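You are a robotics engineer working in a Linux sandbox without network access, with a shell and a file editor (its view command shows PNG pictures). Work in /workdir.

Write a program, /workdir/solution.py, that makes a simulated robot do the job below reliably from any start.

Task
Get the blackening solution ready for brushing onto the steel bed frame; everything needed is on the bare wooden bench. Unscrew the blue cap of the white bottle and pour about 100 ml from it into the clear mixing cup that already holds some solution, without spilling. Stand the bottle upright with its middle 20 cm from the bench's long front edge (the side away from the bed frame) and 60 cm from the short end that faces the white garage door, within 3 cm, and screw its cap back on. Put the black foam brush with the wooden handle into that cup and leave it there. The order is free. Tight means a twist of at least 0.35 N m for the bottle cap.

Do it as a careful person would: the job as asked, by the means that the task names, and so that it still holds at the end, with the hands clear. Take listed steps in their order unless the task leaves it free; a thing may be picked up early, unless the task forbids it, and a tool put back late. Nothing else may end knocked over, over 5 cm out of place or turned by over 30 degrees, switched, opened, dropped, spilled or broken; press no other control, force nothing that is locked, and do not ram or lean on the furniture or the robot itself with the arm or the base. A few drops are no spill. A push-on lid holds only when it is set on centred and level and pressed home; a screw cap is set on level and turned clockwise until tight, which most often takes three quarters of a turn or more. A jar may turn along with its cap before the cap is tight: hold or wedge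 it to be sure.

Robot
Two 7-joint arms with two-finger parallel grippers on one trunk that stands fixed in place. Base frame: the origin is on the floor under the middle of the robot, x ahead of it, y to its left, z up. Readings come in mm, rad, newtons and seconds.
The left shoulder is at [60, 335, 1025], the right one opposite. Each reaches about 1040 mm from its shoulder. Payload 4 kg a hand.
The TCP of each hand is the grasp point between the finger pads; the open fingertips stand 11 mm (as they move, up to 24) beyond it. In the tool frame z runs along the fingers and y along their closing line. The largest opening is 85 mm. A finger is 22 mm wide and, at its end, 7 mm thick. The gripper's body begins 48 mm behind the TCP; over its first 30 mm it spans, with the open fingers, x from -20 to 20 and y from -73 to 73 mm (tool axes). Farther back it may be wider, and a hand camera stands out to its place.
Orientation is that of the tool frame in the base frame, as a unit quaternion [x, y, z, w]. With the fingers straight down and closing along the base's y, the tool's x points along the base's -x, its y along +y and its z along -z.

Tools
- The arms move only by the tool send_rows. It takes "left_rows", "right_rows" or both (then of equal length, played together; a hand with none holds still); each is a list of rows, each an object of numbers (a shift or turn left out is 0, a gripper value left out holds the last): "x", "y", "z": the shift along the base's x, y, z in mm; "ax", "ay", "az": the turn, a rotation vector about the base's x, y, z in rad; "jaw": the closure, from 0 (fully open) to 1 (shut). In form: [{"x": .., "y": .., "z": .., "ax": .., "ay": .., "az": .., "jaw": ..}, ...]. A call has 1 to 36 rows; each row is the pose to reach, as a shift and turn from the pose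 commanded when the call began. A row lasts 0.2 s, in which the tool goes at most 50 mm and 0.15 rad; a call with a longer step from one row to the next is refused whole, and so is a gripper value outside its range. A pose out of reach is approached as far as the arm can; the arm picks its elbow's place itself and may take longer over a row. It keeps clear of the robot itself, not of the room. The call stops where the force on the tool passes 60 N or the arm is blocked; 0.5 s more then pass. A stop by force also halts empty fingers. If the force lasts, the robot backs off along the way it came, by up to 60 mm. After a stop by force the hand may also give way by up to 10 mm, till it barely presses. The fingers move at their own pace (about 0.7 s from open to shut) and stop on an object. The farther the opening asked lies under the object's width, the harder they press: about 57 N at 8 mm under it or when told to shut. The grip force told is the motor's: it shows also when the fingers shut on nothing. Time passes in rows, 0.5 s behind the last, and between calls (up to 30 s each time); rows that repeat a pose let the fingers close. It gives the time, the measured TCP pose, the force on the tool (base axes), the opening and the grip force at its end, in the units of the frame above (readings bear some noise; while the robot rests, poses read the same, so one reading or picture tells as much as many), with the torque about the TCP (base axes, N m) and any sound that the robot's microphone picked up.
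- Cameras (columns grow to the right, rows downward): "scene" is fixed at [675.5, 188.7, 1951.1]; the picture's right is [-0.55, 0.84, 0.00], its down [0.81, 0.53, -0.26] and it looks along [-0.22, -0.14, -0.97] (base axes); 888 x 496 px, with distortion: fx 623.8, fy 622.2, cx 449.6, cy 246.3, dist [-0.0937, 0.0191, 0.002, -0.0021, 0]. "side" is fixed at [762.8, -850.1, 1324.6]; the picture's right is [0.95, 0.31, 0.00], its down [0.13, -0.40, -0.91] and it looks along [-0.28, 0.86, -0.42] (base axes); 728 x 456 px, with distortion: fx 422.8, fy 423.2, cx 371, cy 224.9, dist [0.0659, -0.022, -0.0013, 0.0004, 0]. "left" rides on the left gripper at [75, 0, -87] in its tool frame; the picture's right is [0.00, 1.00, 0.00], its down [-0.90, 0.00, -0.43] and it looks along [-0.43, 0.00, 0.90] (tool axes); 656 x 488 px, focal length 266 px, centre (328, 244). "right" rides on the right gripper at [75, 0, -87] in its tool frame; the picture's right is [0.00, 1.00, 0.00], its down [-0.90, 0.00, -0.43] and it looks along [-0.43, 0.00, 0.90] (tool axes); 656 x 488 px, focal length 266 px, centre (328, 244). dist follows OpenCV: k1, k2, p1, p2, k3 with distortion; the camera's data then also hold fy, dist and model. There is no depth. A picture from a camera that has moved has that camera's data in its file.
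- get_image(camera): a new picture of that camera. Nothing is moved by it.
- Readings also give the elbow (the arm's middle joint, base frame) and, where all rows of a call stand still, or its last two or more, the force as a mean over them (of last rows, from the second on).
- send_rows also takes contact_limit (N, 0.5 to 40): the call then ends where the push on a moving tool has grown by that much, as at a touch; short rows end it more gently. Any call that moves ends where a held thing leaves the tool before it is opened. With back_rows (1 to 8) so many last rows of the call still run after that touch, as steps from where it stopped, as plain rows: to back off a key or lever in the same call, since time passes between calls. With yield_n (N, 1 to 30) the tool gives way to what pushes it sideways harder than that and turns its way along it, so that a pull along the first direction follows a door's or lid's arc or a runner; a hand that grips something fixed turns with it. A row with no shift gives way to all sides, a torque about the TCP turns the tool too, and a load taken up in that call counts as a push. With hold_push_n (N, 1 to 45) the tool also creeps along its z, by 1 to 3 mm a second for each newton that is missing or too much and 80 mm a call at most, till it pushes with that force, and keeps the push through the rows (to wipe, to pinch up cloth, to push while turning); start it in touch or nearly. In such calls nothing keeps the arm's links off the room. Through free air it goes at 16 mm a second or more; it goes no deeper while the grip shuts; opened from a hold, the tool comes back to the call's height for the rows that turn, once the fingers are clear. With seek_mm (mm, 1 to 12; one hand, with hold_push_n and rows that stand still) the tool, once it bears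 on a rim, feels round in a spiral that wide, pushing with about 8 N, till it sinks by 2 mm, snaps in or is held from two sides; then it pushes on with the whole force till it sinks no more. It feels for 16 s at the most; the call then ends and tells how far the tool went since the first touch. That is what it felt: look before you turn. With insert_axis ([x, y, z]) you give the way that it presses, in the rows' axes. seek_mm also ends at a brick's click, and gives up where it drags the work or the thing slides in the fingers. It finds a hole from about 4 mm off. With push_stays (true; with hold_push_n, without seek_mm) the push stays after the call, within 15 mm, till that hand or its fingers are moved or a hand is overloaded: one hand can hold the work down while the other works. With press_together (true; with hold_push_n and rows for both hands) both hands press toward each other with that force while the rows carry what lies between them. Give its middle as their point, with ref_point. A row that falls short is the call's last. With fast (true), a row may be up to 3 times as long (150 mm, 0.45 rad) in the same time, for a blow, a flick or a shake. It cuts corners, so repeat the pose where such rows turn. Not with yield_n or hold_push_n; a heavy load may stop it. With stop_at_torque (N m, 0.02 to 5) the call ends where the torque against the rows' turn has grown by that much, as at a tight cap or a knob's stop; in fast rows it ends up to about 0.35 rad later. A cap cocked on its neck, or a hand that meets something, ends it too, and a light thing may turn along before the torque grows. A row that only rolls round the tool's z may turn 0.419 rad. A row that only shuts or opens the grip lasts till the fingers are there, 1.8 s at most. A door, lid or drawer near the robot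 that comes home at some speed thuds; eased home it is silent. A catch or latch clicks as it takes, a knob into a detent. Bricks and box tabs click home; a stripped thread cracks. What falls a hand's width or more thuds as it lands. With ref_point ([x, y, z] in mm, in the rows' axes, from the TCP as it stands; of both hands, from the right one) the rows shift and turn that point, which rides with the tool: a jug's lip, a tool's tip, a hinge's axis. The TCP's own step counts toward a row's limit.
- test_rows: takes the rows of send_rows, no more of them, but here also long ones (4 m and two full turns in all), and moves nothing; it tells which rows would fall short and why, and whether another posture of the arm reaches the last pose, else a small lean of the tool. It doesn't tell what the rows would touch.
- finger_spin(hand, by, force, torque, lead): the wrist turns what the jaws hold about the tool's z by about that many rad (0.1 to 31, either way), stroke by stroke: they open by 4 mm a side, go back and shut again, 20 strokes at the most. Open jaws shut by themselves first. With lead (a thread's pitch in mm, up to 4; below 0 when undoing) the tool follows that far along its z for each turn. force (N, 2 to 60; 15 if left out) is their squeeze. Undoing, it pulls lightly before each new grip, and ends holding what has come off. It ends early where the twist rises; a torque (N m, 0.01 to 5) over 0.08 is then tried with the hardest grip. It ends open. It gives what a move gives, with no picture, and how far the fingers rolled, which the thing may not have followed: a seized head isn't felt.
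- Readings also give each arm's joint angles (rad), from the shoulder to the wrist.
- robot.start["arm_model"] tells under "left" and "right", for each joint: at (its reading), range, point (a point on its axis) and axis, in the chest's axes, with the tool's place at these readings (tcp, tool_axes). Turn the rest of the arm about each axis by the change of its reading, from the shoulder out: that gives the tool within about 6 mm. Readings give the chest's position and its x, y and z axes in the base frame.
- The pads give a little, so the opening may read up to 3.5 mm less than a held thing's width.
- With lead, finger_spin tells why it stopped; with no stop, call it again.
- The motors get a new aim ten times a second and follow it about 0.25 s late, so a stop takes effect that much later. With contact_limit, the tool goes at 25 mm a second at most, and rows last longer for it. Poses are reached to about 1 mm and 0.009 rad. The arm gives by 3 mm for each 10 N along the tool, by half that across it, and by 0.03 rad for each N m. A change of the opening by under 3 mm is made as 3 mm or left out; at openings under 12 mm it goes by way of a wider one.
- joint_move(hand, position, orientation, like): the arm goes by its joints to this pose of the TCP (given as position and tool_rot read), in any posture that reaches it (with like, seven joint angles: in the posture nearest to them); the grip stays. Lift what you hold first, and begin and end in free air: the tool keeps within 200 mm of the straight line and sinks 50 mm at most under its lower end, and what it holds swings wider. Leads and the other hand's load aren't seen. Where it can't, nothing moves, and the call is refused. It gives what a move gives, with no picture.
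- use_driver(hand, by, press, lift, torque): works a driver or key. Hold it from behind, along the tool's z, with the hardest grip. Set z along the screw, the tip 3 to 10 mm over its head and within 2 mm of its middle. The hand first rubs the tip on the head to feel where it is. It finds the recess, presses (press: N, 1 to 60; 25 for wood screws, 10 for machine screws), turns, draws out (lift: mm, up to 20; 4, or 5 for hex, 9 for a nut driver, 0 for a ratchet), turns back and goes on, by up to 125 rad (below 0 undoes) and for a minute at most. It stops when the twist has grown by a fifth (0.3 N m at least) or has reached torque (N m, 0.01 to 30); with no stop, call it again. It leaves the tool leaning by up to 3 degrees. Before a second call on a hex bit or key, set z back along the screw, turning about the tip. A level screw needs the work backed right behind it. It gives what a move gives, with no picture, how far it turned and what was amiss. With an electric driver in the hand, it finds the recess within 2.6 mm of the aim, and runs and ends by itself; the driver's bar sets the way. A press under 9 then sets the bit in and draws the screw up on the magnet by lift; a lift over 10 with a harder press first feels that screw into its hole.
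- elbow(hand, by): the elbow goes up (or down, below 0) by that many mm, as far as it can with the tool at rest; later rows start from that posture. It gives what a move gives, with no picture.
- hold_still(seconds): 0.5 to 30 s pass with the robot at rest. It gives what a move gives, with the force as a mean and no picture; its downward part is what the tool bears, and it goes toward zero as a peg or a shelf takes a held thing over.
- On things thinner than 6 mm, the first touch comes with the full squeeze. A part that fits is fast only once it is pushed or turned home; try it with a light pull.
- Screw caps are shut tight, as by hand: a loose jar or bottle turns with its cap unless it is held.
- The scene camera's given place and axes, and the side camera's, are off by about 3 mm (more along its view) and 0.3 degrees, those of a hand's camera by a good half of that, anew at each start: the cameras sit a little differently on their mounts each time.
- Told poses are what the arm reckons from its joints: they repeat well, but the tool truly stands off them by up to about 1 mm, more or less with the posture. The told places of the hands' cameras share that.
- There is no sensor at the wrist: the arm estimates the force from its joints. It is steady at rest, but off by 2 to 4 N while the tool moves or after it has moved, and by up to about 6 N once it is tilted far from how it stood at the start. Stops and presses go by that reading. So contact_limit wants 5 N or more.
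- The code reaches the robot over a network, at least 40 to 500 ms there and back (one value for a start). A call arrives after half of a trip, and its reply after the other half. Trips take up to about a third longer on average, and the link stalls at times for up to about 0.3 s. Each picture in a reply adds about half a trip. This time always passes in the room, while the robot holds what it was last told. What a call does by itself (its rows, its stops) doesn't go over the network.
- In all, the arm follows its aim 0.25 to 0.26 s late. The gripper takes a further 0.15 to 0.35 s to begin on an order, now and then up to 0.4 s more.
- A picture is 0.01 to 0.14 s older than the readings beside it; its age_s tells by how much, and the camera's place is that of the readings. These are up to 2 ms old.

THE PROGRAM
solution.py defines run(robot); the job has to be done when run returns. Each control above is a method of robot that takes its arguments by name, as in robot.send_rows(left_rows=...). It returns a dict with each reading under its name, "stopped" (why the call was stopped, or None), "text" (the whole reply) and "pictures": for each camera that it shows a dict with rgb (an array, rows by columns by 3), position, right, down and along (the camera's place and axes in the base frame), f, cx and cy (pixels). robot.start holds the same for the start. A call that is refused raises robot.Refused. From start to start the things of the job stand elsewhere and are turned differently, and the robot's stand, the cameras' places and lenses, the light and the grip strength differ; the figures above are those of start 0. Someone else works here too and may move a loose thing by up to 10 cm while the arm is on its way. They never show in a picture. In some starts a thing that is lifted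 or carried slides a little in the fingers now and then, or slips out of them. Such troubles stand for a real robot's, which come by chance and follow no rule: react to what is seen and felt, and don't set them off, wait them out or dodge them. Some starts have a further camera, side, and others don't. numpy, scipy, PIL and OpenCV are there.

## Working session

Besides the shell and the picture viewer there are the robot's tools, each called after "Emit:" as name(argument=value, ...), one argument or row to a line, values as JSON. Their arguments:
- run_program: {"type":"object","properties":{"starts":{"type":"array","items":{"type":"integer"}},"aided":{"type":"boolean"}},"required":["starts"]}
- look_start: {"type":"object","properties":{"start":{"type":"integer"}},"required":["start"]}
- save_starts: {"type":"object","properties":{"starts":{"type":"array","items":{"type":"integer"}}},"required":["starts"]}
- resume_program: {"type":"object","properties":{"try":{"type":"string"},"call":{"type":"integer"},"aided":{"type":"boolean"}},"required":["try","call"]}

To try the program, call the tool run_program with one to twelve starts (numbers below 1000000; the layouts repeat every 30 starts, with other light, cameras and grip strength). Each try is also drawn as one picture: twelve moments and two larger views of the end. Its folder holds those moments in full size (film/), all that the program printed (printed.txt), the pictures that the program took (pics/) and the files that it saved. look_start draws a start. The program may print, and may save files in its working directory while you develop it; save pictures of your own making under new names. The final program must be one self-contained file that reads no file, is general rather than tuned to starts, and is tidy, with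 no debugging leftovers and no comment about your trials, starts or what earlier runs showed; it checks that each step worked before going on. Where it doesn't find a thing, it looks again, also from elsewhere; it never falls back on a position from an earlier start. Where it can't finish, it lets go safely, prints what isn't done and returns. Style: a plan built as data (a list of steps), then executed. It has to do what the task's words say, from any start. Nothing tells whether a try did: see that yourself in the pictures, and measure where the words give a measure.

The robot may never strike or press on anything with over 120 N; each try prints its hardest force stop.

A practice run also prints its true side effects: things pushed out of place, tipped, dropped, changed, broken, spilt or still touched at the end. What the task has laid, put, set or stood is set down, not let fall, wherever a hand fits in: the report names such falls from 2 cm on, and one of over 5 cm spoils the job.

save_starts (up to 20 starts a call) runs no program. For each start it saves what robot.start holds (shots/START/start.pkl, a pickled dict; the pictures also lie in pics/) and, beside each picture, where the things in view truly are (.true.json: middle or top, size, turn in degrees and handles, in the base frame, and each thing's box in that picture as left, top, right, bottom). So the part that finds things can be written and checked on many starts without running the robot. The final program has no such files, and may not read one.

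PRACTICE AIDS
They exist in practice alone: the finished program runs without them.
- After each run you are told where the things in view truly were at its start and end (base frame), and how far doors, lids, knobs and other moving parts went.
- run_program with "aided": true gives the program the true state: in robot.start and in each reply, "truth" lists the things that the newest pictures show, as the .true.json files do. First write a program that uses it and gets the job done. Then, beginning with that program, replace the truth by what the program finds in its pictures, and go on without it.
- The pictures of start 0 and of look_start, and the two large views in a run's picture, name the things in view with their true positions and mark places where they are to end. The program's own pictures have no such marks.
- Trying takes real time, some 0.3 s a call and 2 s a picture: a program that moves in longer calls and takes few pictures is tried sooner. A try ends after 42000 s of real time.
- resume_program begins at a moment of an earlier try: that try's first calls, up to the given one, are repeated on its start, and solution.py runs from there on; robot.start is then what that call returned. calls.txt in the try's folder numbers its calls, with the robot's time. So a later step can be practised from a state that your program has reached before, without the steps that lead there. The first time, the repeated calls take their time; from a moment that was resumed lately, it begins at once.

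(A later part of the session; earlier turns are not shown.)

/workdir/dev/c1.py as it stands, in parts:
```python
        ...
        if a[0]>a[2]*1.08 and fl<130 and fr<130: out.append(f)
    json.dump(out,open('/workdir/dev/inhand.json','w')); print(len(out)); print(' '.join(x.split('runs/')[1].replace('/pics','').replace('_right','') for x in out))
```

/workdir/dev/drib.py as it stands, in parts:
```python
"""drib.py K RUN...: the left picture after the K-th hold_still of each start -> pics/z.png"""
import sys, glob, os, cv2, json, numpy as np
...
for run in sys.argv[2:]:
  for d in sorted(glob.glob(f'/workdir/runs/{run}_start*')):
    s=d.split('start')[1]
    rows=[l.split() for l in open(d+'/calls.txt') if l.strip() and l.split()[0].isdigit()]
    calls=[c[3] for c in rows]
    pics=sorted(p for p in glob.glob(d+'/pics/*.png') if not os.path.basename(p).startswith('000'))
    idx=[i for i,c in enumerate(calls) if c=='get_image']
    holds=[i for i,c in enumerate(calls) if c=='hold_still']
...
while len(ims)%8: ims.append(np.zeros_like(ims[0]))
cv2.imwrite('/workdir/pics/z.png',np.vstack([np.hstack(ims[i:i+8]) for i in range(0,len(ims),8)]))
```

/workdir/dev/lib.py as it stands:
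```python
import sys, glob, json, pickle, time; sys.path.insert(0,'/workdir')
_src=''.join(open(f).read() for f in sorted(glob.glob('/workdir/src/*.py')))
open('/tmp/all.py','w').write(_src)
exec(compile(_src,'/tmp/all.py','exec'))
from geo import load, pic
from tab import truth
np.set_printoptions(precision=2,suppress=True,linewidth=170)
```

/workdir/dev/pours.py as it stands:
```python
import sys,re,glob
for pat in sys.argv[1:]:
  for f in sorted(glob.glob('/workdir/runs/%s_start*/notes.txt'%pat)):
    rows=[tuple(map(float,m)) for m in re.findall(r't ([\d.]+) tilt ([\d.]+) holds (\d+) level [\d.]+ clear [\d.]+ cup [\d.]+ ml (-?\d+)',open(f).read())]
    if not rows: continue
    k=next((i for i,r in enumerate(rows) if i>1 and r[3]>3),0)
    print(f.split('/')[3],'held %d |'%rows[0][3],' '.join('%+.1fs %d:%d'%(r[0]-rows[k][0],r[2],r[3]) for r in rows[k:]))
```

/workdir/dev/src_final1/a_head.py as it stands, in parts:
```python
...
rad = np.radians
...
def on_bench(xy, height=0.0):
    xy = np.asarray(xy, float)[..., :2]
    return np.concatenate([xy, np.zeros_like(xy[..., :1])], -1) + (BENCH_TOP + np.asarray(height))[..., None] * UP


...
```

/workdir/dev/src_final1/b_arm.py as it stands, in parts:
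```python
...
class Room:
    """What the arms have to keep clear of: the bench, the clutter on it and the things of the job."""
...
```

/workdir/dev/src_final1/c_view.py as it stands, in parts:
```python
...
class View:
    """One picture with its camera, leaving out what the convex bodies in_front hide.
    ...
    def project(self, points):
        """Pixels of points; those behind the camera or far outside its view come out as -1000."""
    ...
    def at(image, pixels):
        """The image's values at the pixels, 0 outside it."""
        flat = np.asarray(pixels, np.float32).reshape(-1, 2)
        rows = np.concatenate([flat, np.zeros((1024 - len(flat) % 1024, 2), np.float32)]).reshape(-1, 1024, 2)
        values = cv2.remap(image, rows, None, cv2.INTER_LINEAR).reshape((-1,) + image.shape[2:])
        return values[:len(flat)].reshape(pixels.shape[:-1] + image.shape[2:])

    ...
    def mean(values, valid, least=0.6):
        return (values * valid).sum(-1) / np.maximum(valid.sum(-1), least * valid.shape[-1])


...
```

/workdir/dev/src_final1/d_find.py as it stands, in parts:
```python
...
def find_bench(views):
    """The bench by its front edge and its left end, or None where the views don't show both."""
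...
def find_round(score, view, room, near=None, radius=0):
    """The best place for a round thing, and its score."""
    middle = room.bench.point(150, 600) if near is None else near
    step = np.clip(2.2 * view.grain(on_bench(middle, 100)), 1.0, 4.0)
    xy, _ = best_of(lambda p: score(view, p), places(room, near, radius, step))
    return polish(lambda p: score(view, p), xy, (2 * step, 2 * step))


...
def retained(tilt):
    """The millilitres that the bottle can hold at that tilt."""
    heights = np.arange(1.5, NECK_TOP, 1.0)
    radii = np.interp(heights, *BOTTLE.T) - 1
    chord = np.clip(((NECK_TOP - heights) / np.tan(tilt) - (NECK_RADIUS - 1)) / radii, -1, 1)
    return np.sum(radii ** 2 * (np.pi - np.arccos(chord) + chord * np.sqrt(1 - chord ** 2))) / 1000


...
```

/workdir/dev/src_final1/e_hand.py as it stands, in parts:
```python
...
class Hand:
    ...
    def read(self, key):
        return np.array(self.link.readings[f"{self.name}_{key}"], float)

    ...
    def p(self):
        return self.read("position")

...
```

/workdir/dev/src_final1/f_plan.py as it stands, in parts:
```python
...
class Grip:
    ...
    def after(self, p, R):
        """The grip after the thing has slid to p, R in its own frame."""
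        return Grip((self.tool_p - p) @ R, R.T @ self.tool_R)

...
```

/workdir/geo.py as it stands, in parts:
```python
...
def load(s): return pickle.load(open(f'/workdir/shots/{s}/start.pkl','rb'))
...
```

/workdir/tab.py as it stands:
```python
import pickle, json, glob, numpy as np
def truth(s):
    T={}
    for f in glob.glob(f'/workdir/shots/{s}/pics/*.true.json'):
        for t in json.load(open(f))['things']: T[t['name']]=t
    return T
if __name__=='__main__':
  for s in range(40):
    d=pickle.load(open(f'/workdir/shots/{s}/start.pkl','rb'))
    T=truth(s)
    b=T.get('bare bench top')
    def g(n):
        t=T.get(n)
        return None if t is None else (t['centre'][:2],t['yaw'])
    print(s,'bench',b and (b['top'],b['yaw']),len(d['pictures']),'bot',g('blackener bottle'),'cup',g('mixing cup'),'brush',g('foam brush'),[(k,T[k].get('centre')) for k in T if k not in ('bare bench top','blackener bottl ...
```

View /workdir/pics/z0.png

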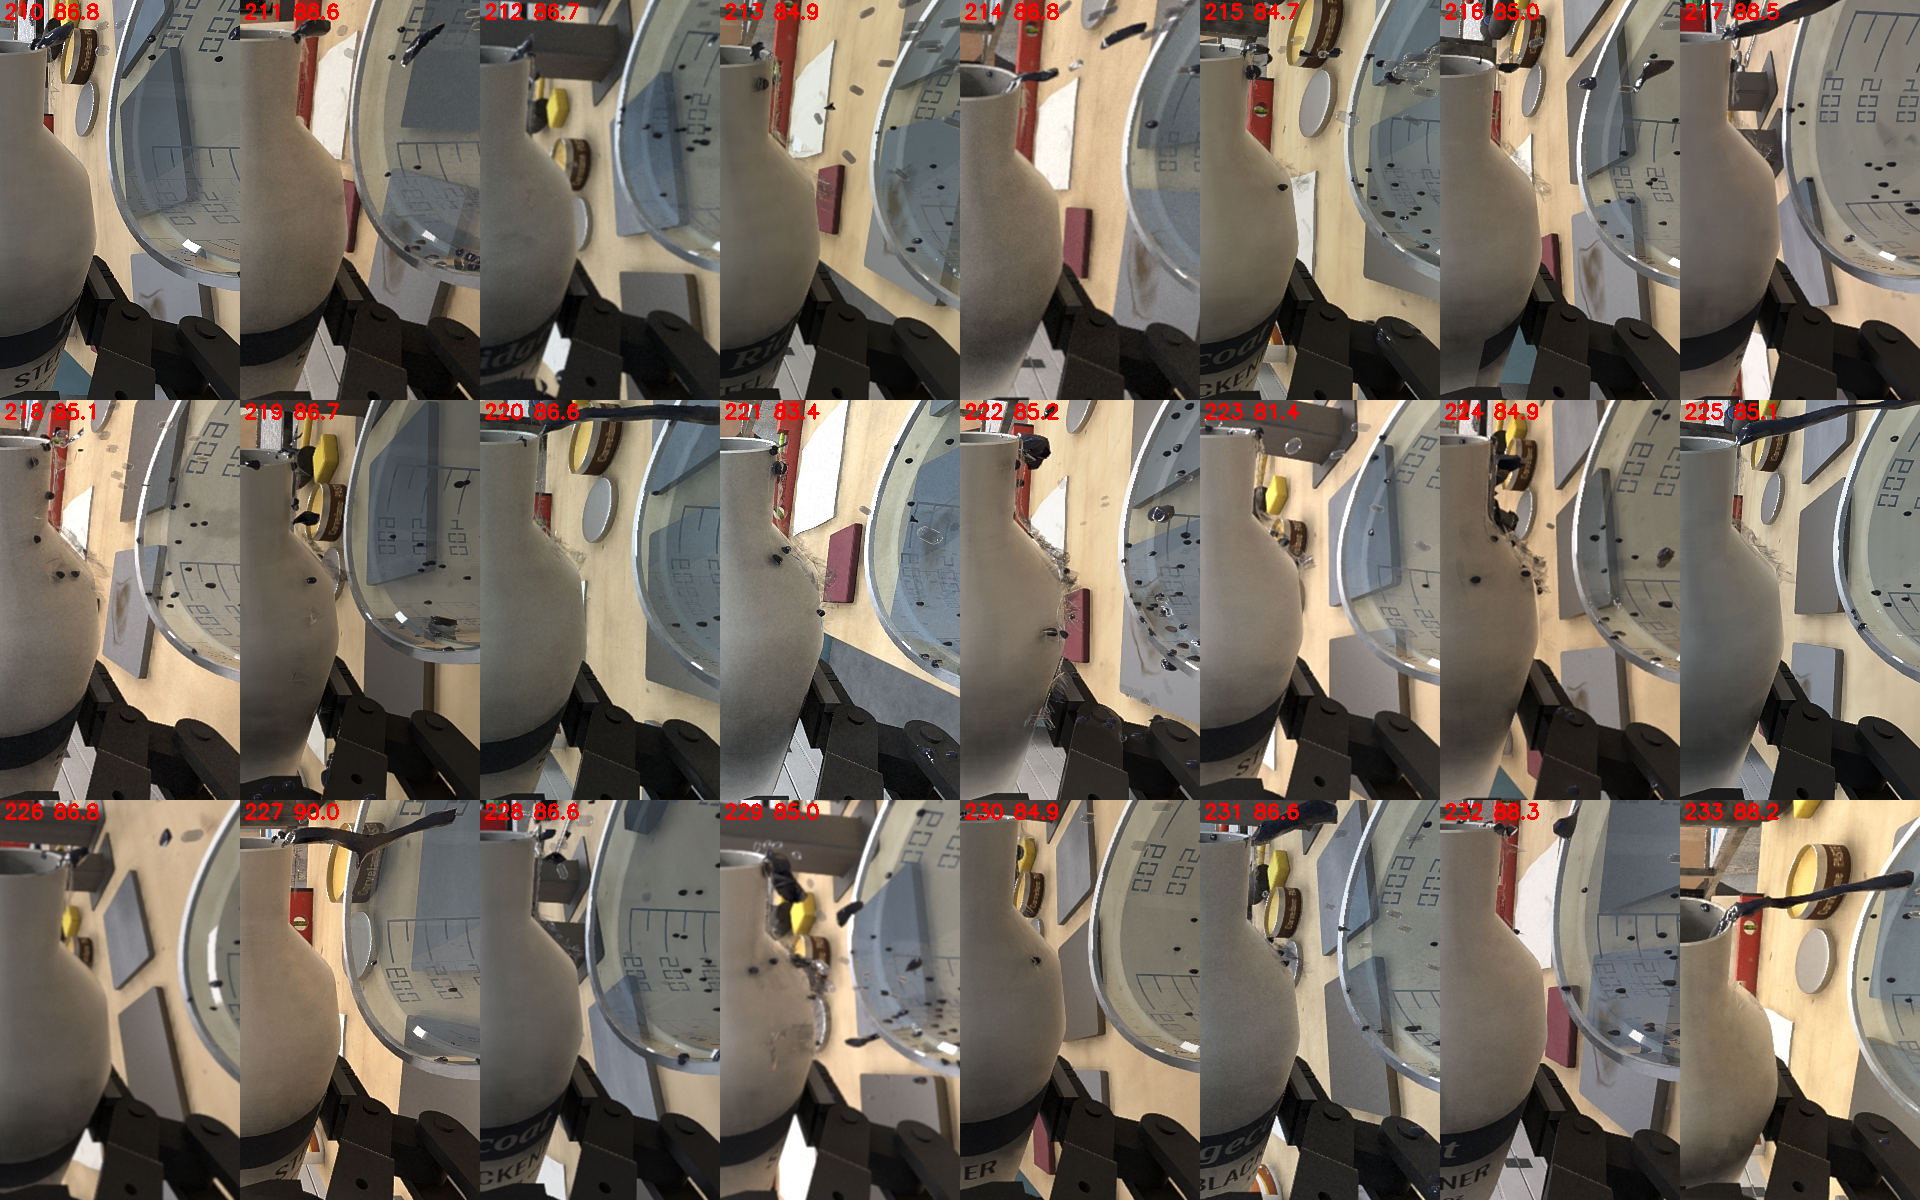

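```bash
cd /workdir && cat geo.py | head -30; cat > dev/wet.py <<'E'
"""wet.py RUN...: the bench round the cup, from above, after the pour against before -> pics/z.png"""
import sys; sys.path.insert(0,'/workdir/dev')
from lib import *
import os
ims=[]
for run in sys.argv[1:]:
  for d in sorted(glob.glob(f'/workdir/runs/{run}_start*')):
    s=d.split('start')[1]
    calls=[l.split()[3] for l in open(d+'/calls.txt') if l.strip() and l.split()[0].isdigit()]
    pics=sorted(p for p in glob.glob(d+'/pics/*.png') if not os.path.basename(p).startswith('000'))
    idx=[i for i,c in enumerate(calls) if c=='get_image']
    holds=[i for i,c in enumerate(calls) if c=='hold_still']
    if not holds: continue
    def L(p):
        j=json.load(open(p[:-3]+'json')); j['rgb']=cv2.imread(p)[...,::-1].copy(); return j
    scenes=[(i,p) for i,p in zip(idx,pics) if 'scene' in p]
    before=[p for i,p in scenes if i<holds[0]]; after=[p for i,p in scenes if i>holds[-1]]
    if not after: continue
    b=L(before[1]); v=View(b); room=Room(find_bench([View(L(p)) for p in before[:2]]+[View(L(d+'/pics/000_%s.png'%h)) for h in ('left','right')]))
    cup,val=max((find_round(cup_score,View(L(p)),room) for p in before[:3]),key=lambda r:r[1])
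    a=L(after[-1]) 
    g=np.arange(-130,131,1.25); pts=on_bench(cup+np.stack(np.meshgrid(-g,-g,indexing='ij'),-1))
    im=View.at(a['rgb'].astype(np.float32),v.project(pts))[...,::-1].clip(0,255).astype(np.uint8).copy()
    cv2.putText(im,s,(4,18),0,0.6,(0,0,255),2); ims.append(im)
C=9 if len(ims)>12 else 6
while len(ims)%C: ims.append(np.zeros_like(ims[0]))
cv2.imwrite('/workdir/pics/z.png',np.vstack([np.hstack(ims[i:i+C]) for i in range(0,len(ims),C)]))
E
timeout 570 python dev/wet.py 017 025 027 028
```

```text
import numpy as np, cv2, pickle
def load(s): return pickle.load(open(f'/workdir/shots/{s}/start.pkl','rb'))
def KD(p):
    K=np.array([[p['f'],0,p['cx']],[0,p.get('fy',p['f']),p['cy']],[0,0,1.]])
    return K,np.array(p.get('dist',np.zeros(5)),float)
def ray(p,uv):
    K,D=KD(p)
    n=cv2.undistortPoints(np.array(uv,float).reshape(-1,1,2),K,D).reshape(-1,2)
    R=np.array([p['right'],p['down'],p['along']])
    return np.c_[n,np.ones(len(n))]@R
def onz(p,uv,z):
    r=ray(p,uv); o=np.array(p['position'])
    return o+r*((z-o[2])/r[:,2])[:,None]
import json
def pic(path):
    p=json.load(open(path+'.json')); p={k:(np.array(v) if isinstance(v,list) else v) for k,v in p.items()}
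    p['rgb']=cv2.imread(path+'.png')[...,::-1].copy(); return p
def proj(p,X):
    K,D=KD(p); R=np.array([p['right'],p['down'],p['along']])
    c=(np.asarray(X,float).reshape(-1,3)-p['position'])@R.T
    return cv2.projectPoints(c,np.zeros(3),np.zeros(3),K,D)[0].reshape(np.shape(X)[:-1]+(2,))
```

View /workdir/pics/z.png

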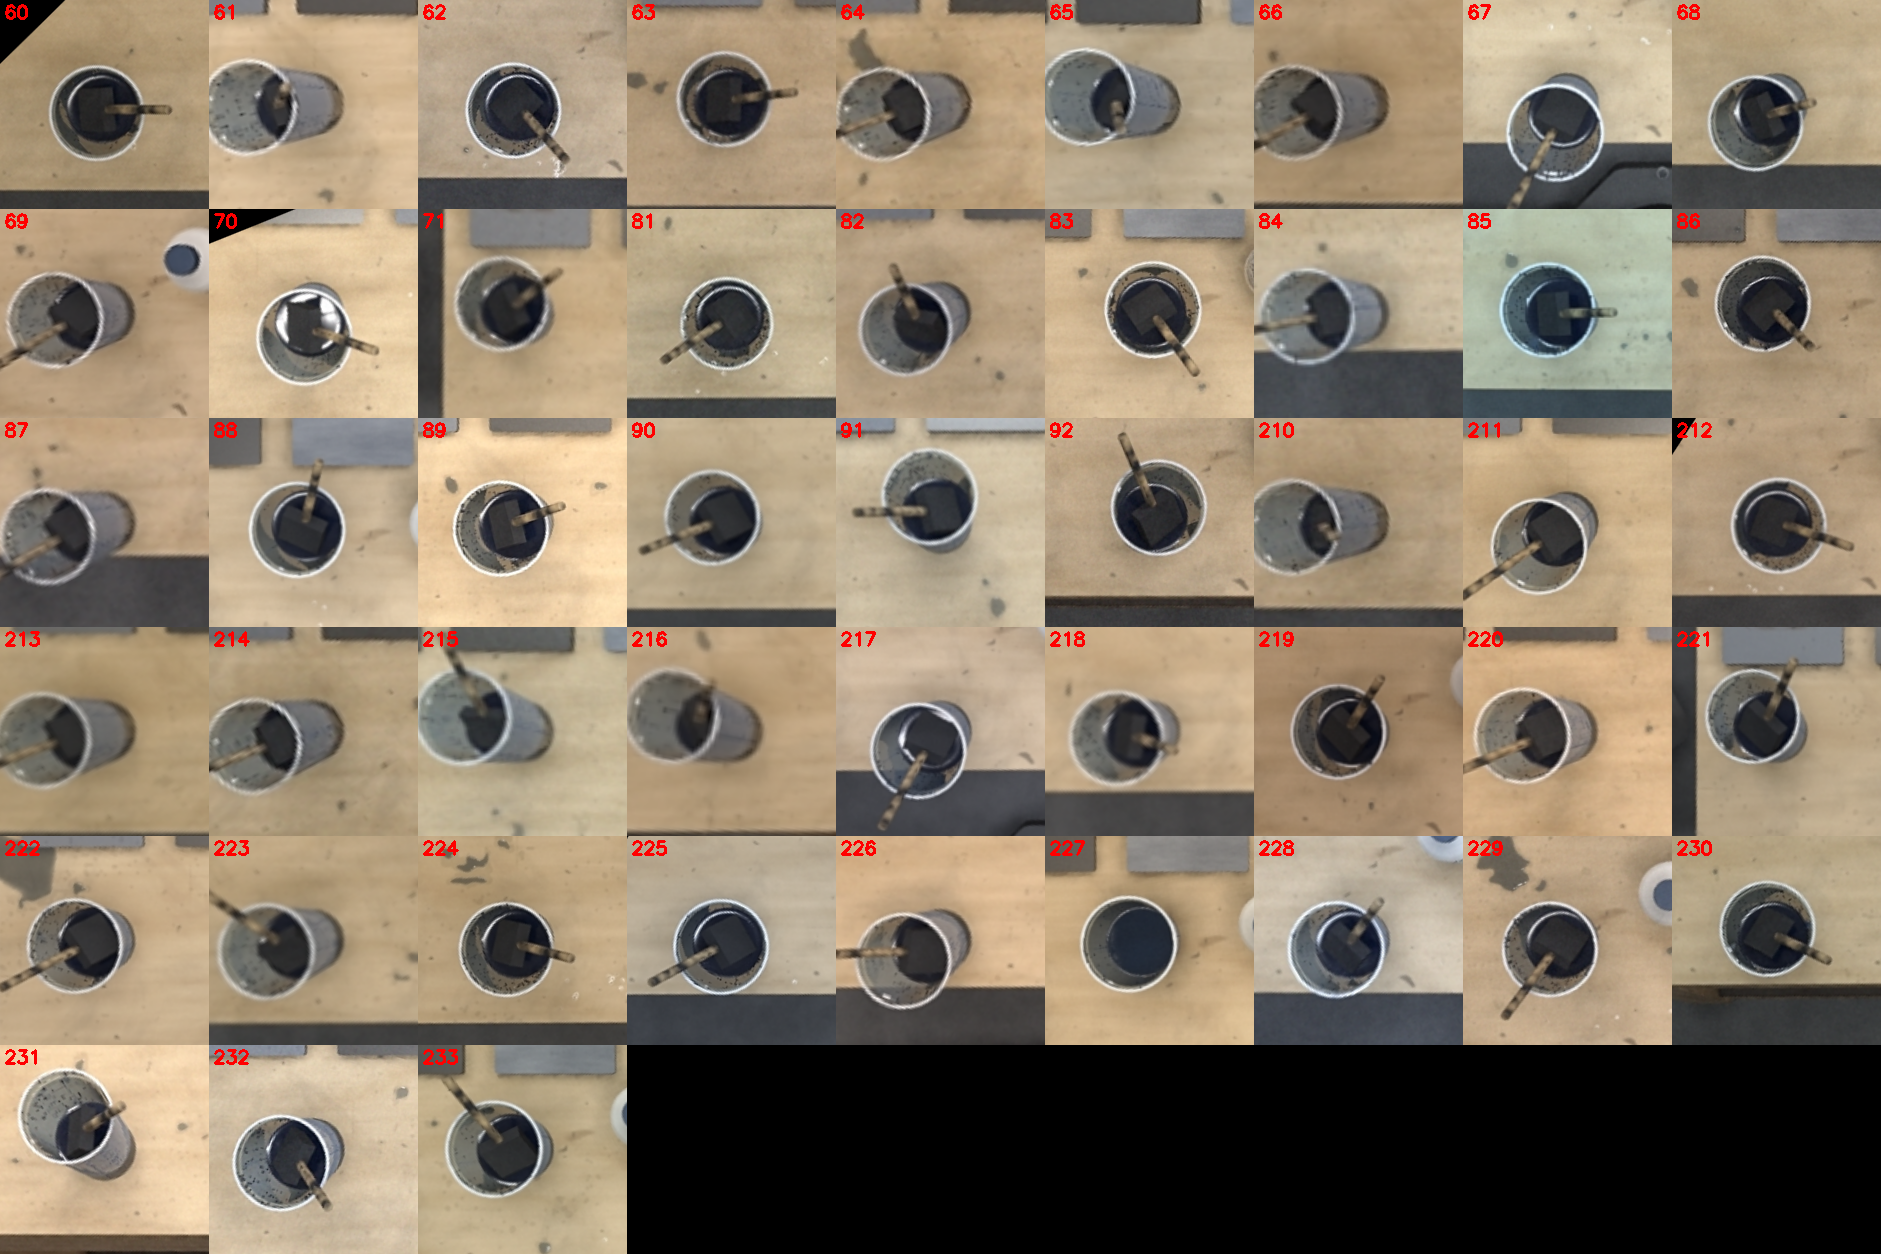

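```bash
cd /workdir && grep -E "tilt [0-9]" runs/025_start85/notes.txt | cut -c1-110; awk '$2>150 && $2<240' runs/025_start85/calls.txt | paste - - - -; python dev/pours.py 017 023; sed -n 492,556p src/g_job.py
```

```text
t 184.8 tilt 56.1 holds 502 level 23.70 clear 0.62 cup 0.64 ml 116
t 184.8 tilt 56.1 holds 502 level 23.68 clear 0.62 cup 0.64 ml -0
t 189.8 tilt 63.8 holds 475 level 23.67 clear 0.63 cup 0.65 ml -0
t 192.2 tilt 68.8 holds 446 level 23.64 clear 0.62 cup 0.66 ml -0
t 194.7 tilt 72.2 holds 417 level 23.71 clear 0.62 cup 0.66 ml 0
t 196.8 tilt 74.2 holds 393 level 23.68 clear 0.63 cup 0.66 ml -0
t 199.0 tilt 76.5 holds 361 level 23.70 clear 0.63 cup 0.66 ml 0
t 201.2 tilt 78.0 holds 337 level 23.71 clear 0.63 cup 0.66 ml 0
t 203.4 tilt 79.7 holds 310 level 23.70 clear 0.63 cup 0.66 ml 0
t 205.6 tilt 81.7 holds 278 level 23.75 clear 0.63 cup 0.66 ml 0
t 207.8 tilt 83.5 holds 247 level 26.46 clear 0.57 cup 0.67 ml 14
t 211.1 tilt 83.5 holds 247 level 26.60 clear 0.55 cup 0.68 ml 15
t 222.7 tilt 89.5 holds 149 level 37.97 clear 0.48 cup 0.68 ml 76
t 230.5 tilt 91.9 holds 114 level 46.18 clear 0.46 cup 0.69 ml 121
t 238.7 tilt 74.6 holds 388 level 44.18 clear 0.51 cup 0.68 ml 110
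t 245.1 tilt 0.5 holds 531 level 44.04 clear 0.52 cup 0.68 ml 109
48 151.5 s joint_move	49 152.0 s get_image	50 153.6 s get_image	51 158.9 s send_rows
52 162.5 s send_rows	53 166.0 s send_rows	54 166.5 s get_image	55 169.0 s send_rows
56 172.7 s joint_move	57 176.3 s joint_move	58 178.0 s send_rows	59 178.4 s get_image
60 180.2 s get_image	61 184.8 s send_rows	62 185.3 s get_image	63 187.0 s get_image
64 187.8 s get_image	65 189.8 s send_rows	66 190.4 s get_image	67 192.2 s send_rows
68 192.8 s get_image	69 194.7 s send_rows	70 195.2 s get_image	71 196.8 s send_rows
72 197.3 s get_image	73 199.0 s send_rows	74 199.5 s get_image	75 201.2 s send_rows
76 201.7 s get_image	77 203.4 s send_rows	78 203.9 s get_image	79 205.6 s send_rows
80 206.1 s get_image	81 207.8 s send_rows	82 208.3 s get_image	83 211.1 s hold_still
84 211.6 s get_image	85 213.4 s get_image	86 217.0 s send_rows	87 220.2 s send_rows
88 222.7 s hold_still	89 223.2 s get_image	90 224.9 s get_image	91 227.9 s send_rows
92 230.5 s hold_still	93 231.1 s get_image	94 232.9 s get_image	95 235.1 s send_rows
96 238.7 s hold_still	97 239.1 s get_image		
017_start60 held 120 | +0.0s 166:10 +2.4s 167:49 +9.5s 101:88 +14.5s 91:121 +20.4s 356:117 +25.4s 531:120
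017_start61 held 119 | +0.0s 197:8 +2.3s 197:13 +10.5s 93:100 +16.4s 364:94 +21.1s 531:93
017_start62 held 113 | +0.0s 247:4 +1.4s 223:4 +2.7s 200:35 +5.1s 194:66 +11.0s 152:87 +15.7s 138:124 +22.5s 405:108 +27.3s 531:108
017_start63 held 118 | +0.0s 250:8 +2.6s 250:14 +10.8s 149:102 +17.2s 415:97 +22.1s 531:97
017_start64 held 115 | +0.0s 251:7 +1.2s 224:9 +3.4s 224:26 +10.8s 134:118 +16.5s 406:105 +21.0s 531:105
017_start65 held 112 | +0.0s 278:5 +1.1s 255:6 +2.2s 224:8 +3.3s 196:25 +5.5s 196:48 +12.0s 131:119 +17.7s 400:108 +22.1s 531:108
017_start66 held 120 | +0.0s 193:14 +2.4s 192:19 +10.4s 106:96 +15.2s 88:126 +21.2s 358:116 +26.1s 531:114
017_start67 held 107 | +0.0s 224:17 +3.3s 224:27 +12.5s 133:105 +20.3s 403:86 +36.7s 392:102 +43.1s 531:102
017_start68 held 117 | +0.0s 249:9 +2.2s 249:24 +9.5s 163:108 +15.2s 421:96 +19.6s 531:94
017_start69 held 113 | +0.0s 193:10 +3.0s 196:11 +13.3s 90:122 +20.2s 360:108 +25.9s 531:108
017_start70 held 108 | +0.0s 197:5 +1.1s 168:19 +3.4s 168:29 +10.9s 79:117 +16.5s 349:103 +21.0s 531:104
017_start71 held 122 | +0.0s 221:8 +2.4s 221:20 +11.3s 130:104 +15.9s 122:118 +22.0s 391:110 +26.9s 531:113
023_start149 held 119 | +0.0s 279:7 +1.2s 247:14 +3.5s 247:29 +10.9s 167:104 +17.0s 425:95 +21.7s 531:95
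023_start160 held 106 | +0.0s 221:17 +3.0s 221:18 +12.4s 130:102 +19.6s 395:89 +34.8s 397:102 +40.4s 531:103
023_start173 held 116 | +0.0s 195:5 +1.9s 167:15 +4.7s 167:49 +12.5s 107:100 +19.3s 373:94 +25.0s 531:93
023_start72 held 108 | +0.0s 247:4 +1.6s 223:5 +3.2s 198:10 +5.9s 197:23 +14.4s 109:107 +21.5s 377:102 +27.2s 531:104
023_start73 held 103 | +0.0s 220:4 +1.3s 200:4 +2.6s 167:17 +4.9s 167:37 +12.4s 90:126 +18.4s 362:107 +23.4s 531:108
023_start74 held 107 | +0.0s 248:18 +2.3s 248:26 +9.6s 165:92 +15.3s 423:74 +28.6s 408:100 +33.0s 531:101
023_start75 held 110 | +0.0s 222:7 +1.1s 193:8 +3.4s 193:19 +11.2s 97:108 +17.0s 370:99 +21.7s 531:97
023_start76 held 109 | +0.0s 278:18 +2.4s 278:19 +10.1s 184:85 +16.1s 435:72 +29.8s 421:98 +34.4s 531:98
023_start77 held 113 | +0.0s 252:5 +1.9s 223:14 +4.9s 223:46 +13.3s 153:113 +20.6s 417:107 +26.2s 531:106
023_start78 held 112 | +0.0s 166:22 +2.5s 168:48 +9.4s 100:92 +15.6s 375:90 +29.3s 359:106 +34.0s 531:105
023_start79 held 112 | +0.0s 249:20 +2.2s 249:10 +10.4s 145:116 +16.2s 409:102 +20.9s 531:101
023_start80 held 113 | +0.0s 251:6 +1.7s 221:20 +4.4s 224:24 +12.8s 132:115 +19.7s 404:101 +24.8s 531:102
        yaw, side = self.stand_by_cup()
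        left, cup = self.left, self.room.cup

        def tilt():
            return np.arccos(min(self.grip.thing(left.p, left.R)[1][2, 2], 1.0))

        def tilt_to(angle, swing):
            angles = np.linspace(tilt(), min(angle, MOST_TILT), 12)
            left.go(*pour_poses(self.grip, cup, yaw, side, angles), step=20, swing=swing)
            self.check_bottle()

        def volume():
            view = self.watch()
            note("t %.1f tilt %.1f holds %.0f level %.2f clear %.2f cup %.2f" % (self.link.readings["clock"], np.degrees(tilt()), retained(tilt()), *find_level(view, cup), rim_score(view, cup)), "ml %.0f" % (cup_volume(find_level(view, cup)[0]) - (self.cup_held or 0)))  #dbg
            if rim_score(view, cup) < 0.3:
                raise Trouble("the cup is no longer under the bottle")
            return cup_volume(find_level(view, cup)[0])

        def missing(wait=0.0):
            if wait:
                self.link.call("hold_still", seconds=wait)
                self.see_bottle()
            self.poured = volume() - self.cup_held
            return POUR_ML - self.poured

        def can_tilt_on():
            return tilt() < MOST_TILT - 0.05

        try:
            tilt_to(DRY_TILT, 0.08)
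            self.see_bottle()
            if self.poured < 8:
                self.cup_held = volume()
            wanted = missing()
            if wanted < 8:
                return
            while can_tilt_on():
                tilt_to(tilt_for(retained(tilt()) - min(28, max(wanted, 15))), 0.05)
                if missing() < wanted - 8:
                    break
            for _ in range(3):
                wanted = missing(1.5)
                if wanted < 16 or not can_tilt_on():
                    break
                tilt_to(tilt_for(retained(tilt()) - wanted - RUNNING_EXCESS), 0.006)
            for _ in range(3):
                steepest, empty = tilt(), not can_tilt_on()
                tilt_to(steepest - 0.3, 0.1)
                wanted = missing(2.5)
                if wanted < 9 or empty:
                    break
                tilt_to(steepest - 0.05, 0.05)
                tilt_to(tilt_for(retained(steepest) - 0.7 * wanted), 0.008)
                self.link.call("hold_still", seconds=2.0)
        finally:
            if self.holds_bottle():
                tilt_to(0.0, 0.1)
        if self.poured < POUR_ML - 15:
            raise Trouble("too little has run into the cup")
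        volume()  #dbg

    # ------------------------------------------------------------ the brush

    def holds_brush(self, hand):
        return abs(hand.width - 2 * HANDLE_RADIUS) < 4
```

View /workdir/pics/z1.png

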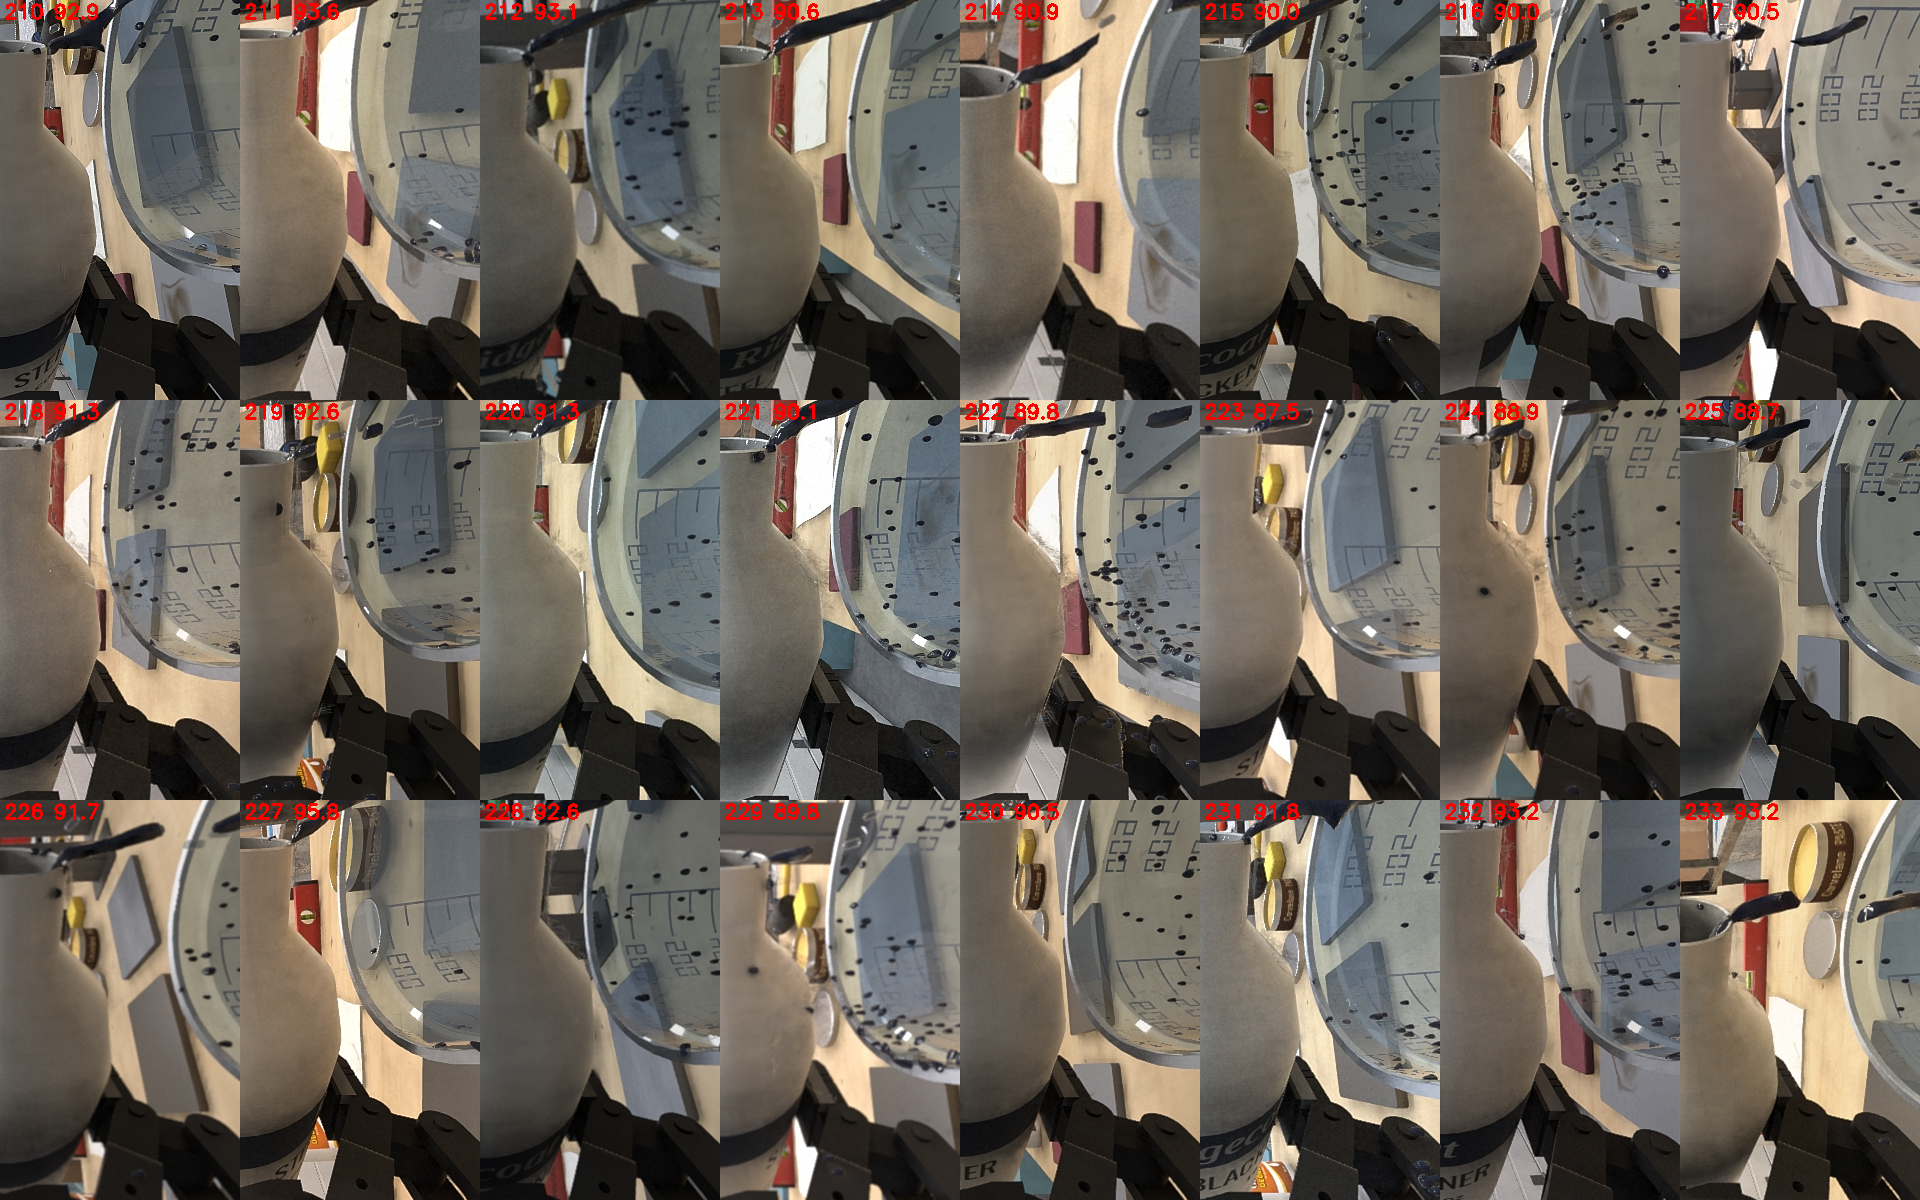

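```bash
cd /workdir && cat > dev/flow.py <<'E'
import sys; sys.path.insert(0,'/workdir/dev')
from lib import *
import re, os
from scipy.optimize import least_squares
TH=np.arange(0.5,115,0.25); RET=np.array([retained(rad(t)) for t in TH])
def ret(t): return np.interp(t,TH,RET)
def series(d):
    rows=[tuple(map(float,m)) for m in re.findall(r't ([\d.]+) tilt ([\d.]+) holds (\d+) level [\d.]+ clear [\d.]+ cup [\d.]+ ml (-?\d+)',open(d+'/notes.txt').read())][1:]
    calls=[(float(l.split()[1]),l.split()[3]) for l in open(d+'/calls.txt') if l.strip() and l.split()[0].isdigit()]
    knots=[(rows[0][0]-1,rows[0][1])]; obs=[]; prev=rows[0]
    for r in rows[1:]:
        k=min(range(len(calls)),key=lambda i:abs(calls[i][0]-r[0])+(calls[i][1]=='get_image')*9)
        pics=[]; j=k+1
        while calls[j][1]=='get_image': pics.append(calls[j][0]); j+=1
        tp=pics[1] if calls[k][1]=='hold_still' else pics[0]
        half=min(pics[0]-calls[k][0],0.6)/2
        if abs(r[1]-prev[1])>0.4:
            j=k
            while calls[j][1]!='send_rows': j-=1
            end=calls[j][0]-0.5-half/1.5+0.25
            d_=abs(rad(r[1]-prev[1])); swing=0.1 if r[1]<prev[1] else (0.006 if calls[k][1]=='hold_still' else 0.05)
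            dur=0.2*(np.ceil(d_/swing)+1)+(1.0 if calls[j-1][1]=='send_rows' else 0)
            knots+=[(end-dur,prev[1]),(end,r[1])]
        obs.append((tp-half-0.07,r[3],r[1]<prev[1]-5)); prev=r
        if obs[-1][2]: break
    return np.array(knots),np.array(obs,float)
def simulate(knots,V0,P,t1,dt=0.05):
    k,p,s,e,tau=P
    t=np.arange(knots[0,0],t1+1,dt); R=150+s*(ret(np.interp(t,*knots.T))-150)
    V=np.array(V0,float); X=0*V; out=[];ex=[];qs=[]
    for r in R:
        q=10*k*(np.maximum(V-r,0)/50)**p; V=V-q*dt; X=X+dt*(q/(q+2)-X)/tau
        out.append(V0-V); ex.append(e*X); qs.append(q)
    return t,np.array(out),np.array(ex),np.array(qs)
if __name__=='__main__':
    D=[(os.path.basename(d),)+series(d) for run in sys.argv[1:] for d in sorted(glob.glob(f'/workdir/runs/{run}_start*'))]
    Vs=np.arange(150,380,2.0)
    def fit(P,show=False):
        res=[]
        for name,kn,ob in D:
            t,po,ex,q=simulate(kn,Vs,P,ob[-1,0]); i=np.searchsorted(t,ob[:,0]-0.15)
            pred=po[i]+ex[i]*(1-ob[:,2:]); w=np.where(ob[:,2]>0,2.5,1)[:,None]
            r=(pred-ob[:,1:2])*w; c=(r**2).sum(0); b=np.clip(np.argmin(c),1,len(c)-2)
            f=0.5*(c[b-1]-c[b+1])/(c[b-1]-2*c[b]+c[b+1]); rr=r[:,b]+f*(r[:,b+1]-r[:,b-1])/2
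            res+=list(rr)
            if show:
                m=(pred[:,b]>1)|(ob[:,1]>3)
                print(name,'V0 %.0f'%Vs[b],' '.join('%d/%d'%(o,p_) for o,p_ in zip(ob[m,1],pred[m,b])),'| qmax %.0f'%q[:,b].max())
        return np.array(res)
    s=least_squares(fit,[1,1.5,1,10,1.0],diff_step=0.02,bounds=([0,0.5,0.5,0,0.1],[9,4,1.5,30,9]),max_nfev=15)
    r=fit(s.x,True); print(s.x, np.sqrt(np.mean(r[np.abs(r)>0.6]**2)))
E
timeout 570 python dev/flow.py 017 023 025
```

```text
017_start60 V0 300 -1/1 2/6 10/16 49/36 88/99 121/125 117/114 | qmax 15
017_start61 V0 298 8/5 13/15 100/104 94/93 | qmax 20
017_start62 V0 350 4/3 4/11 35/22 66/45 87/93 124/118 108/110 | qmax 13
017_start63 V0 366 0/1 8/7 14/18 102/106 97/95 | qmax 20
017_start64 V0 360 7/4 9/12 26/30 118/115 105/103 | qmax 21
017_start65 V0 358 5/0 6/3 8/10 25/23 48/49 119/119 108/108 | qmax 18
017_start66 V0 302 -1/1 14/7 19/20 96/94 126/126 116/115 | qmax 18
017_start67 V0 328 -3/1 17/7 27/16 105/96 86/87 | qmax 17
017_start68 V0 376 -1/2 9/8 24/22 108/97 96/86 | qmax 18
017_start69 V0 300 -2/1 10/8 11/19 122/116 108/107 | qmax 17
017_start70 V0 292 5/4 19/12 29/28 117/115 103/103 | qmax 20
017_start71 V0 334 0/1 8/7 20/19 104/98 118/121 110/111 | qmax 18
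023_start149 V0 376 7/2 14/8 29/24 104/96 95/86 | qmax 18
023_start160 V0 330 0/1 17/8 18/19 102/99 89/90 | qmax 18
023_start173 V0 306 3/2 5/9 15/22 49/42 100/103 94/94 | qmax 14
023_start72 V0 318 4/0 5/4 10/12 23/26 107/110 102/102 | qmax 19
023_start73 V0 306 4/1 4/7 17/17 37/39 126/117 107/106 | qmax 18
023_start74 V0 366 18/5 26/18 92/87 74/76 | qmax 17
023_start75 V0 308 7/2 8/8 19/22 108/109 99/98 | qmax 19
023_start76 V0 376 18/2 19/8 85/76 72/65 | qmax 16
023_start77 V0 372 2/2 5/9 14/22 46/44 113/114 107/105 | qmax 16
023_start78 V0 300 -3/1 2/7 22/17 48/36 92/101 90/90 | qmax 16
023_start79 V0 370 -2/1 20/7 10/20 116/112 102/102 | qmax 22
023_start80 V0 348 6/4 20/12 24/27 115/112 101/101 | qmax 19
025_start81 V0 306 -1/1 10/9 20/22 116/108 97/97 | qmax 19
025_start82 V0 286 12/3 7/11 94/95 84/84 | qmax 16
025_start83 V0 284 3/4 24/11 20/25 119/117 108/108 | qmax 19
025_start84 V0 348 7/3 8/11 91/96 86/84 | qmax 20
025_start85 V0 322 14/1 15/4 76/74 121/120 110/111 | qmax 12
025_start86 V0 346 2/3 10/12 26/27 106/107 100/99 | qmax 18
025_start87 V0 376 6/2 8/8 19/22 114/118 111/108 | qmax 18
025_start88 V0 282 1/3 4/10 9/21 37/42 127/123 114/112 | qmax 18
025_start89 V0 358 8/1 19/4 71/67 120/119 108/110 | qmax 13
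025_start90 V0 308 3/2 11/9 20/23 105/107 99/98 | qmax 18
025_start91 V0 328 0/1 3/6 15/18 32/35 108/113 105/103 | qmax 17
025_start92 V0 294 3/4 7/13 22/26 51/54 128/119 109/108 | qmax 16
[ 0.02  3.85  1.19 20.45  1.11] 4.047418477882322
```

```bash
cd /workdir && cat > dev/flow2.py <<'E'
import sys; sys.path.insert(0,'/workdir/dev')
from flow import *
D=[(os.path.basename(d),)+series(d) for run in ('017','023','025') for d in sorted(glob.glob(f'/workdir/runs/{run}_start*'))]
Vs=np.arange(150,480,2.0)
def fit(P,out=None):
    res=[]
    for name,kn,ob in D:
        t,po,ex,q=simulate(kn,Vs,P,ob[-1,0],0.1); i=np.searchsorted(t,ob[:,0]-0.15)
        pred=po[i]+ex[i]*(1-ob[:,2:]); w=np.where(ob[:,2]>0,2.5,1)[:,None]
        r=(pred-ob[:,1:2])*w; c=(r**2).sum(0); b=np.clip(np.argmin(c),1,len(c)-2)
        f=0.5*(c[b-1]-c[b+1])/(c[b-1]-2*c[b]+c[b+1]); res+=list(r[:,b]+f*(r[:,b+1]-r[:,b-1])/2)
        if out is not None: out.append(Vs[b])
    return np.array(res)
for p,k0 in ((1.0,0.7),(1.5,0.5),(2.5,0.2),(4.0,0.02)):
    s=least_squares(lambda x:fit([np.exp(x[0]),p,*x[1:]]),[np.log(k0),1.1,15,1.0],diff_step=0.03,bounds=([-9,0.5,0,0.15],[3,1.6,30,9]),max_nfev=12)
    P=[np.exp(s.x[0]),p,*s.x[1:]]; V=[]; r=fit(P,V)
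    print('P',[round(float(x),4) for x in P],'ss %.0f'%(r@r),'V0',min(V),max(V),flush=True)
E
timeout 570 python dev/flow2.py
```

```text
P [0.8031, 1.0, 1.215, 19.6093, 0.5714] ss 7209 V0 204.0 312.0
P [0.5661, 1.5, 1.2064, 19.9563, 0.6634] ss 6541 V0 214.0 320.0
P [0.1399, 2.5, 1.2293, 20.284, 1.0859] ss 6028 V0 250.0 356.0
P [0.0126, 4.0, 1.206, 20.2556, 1.3286] ss 5706 V0 290.0 396.0
```

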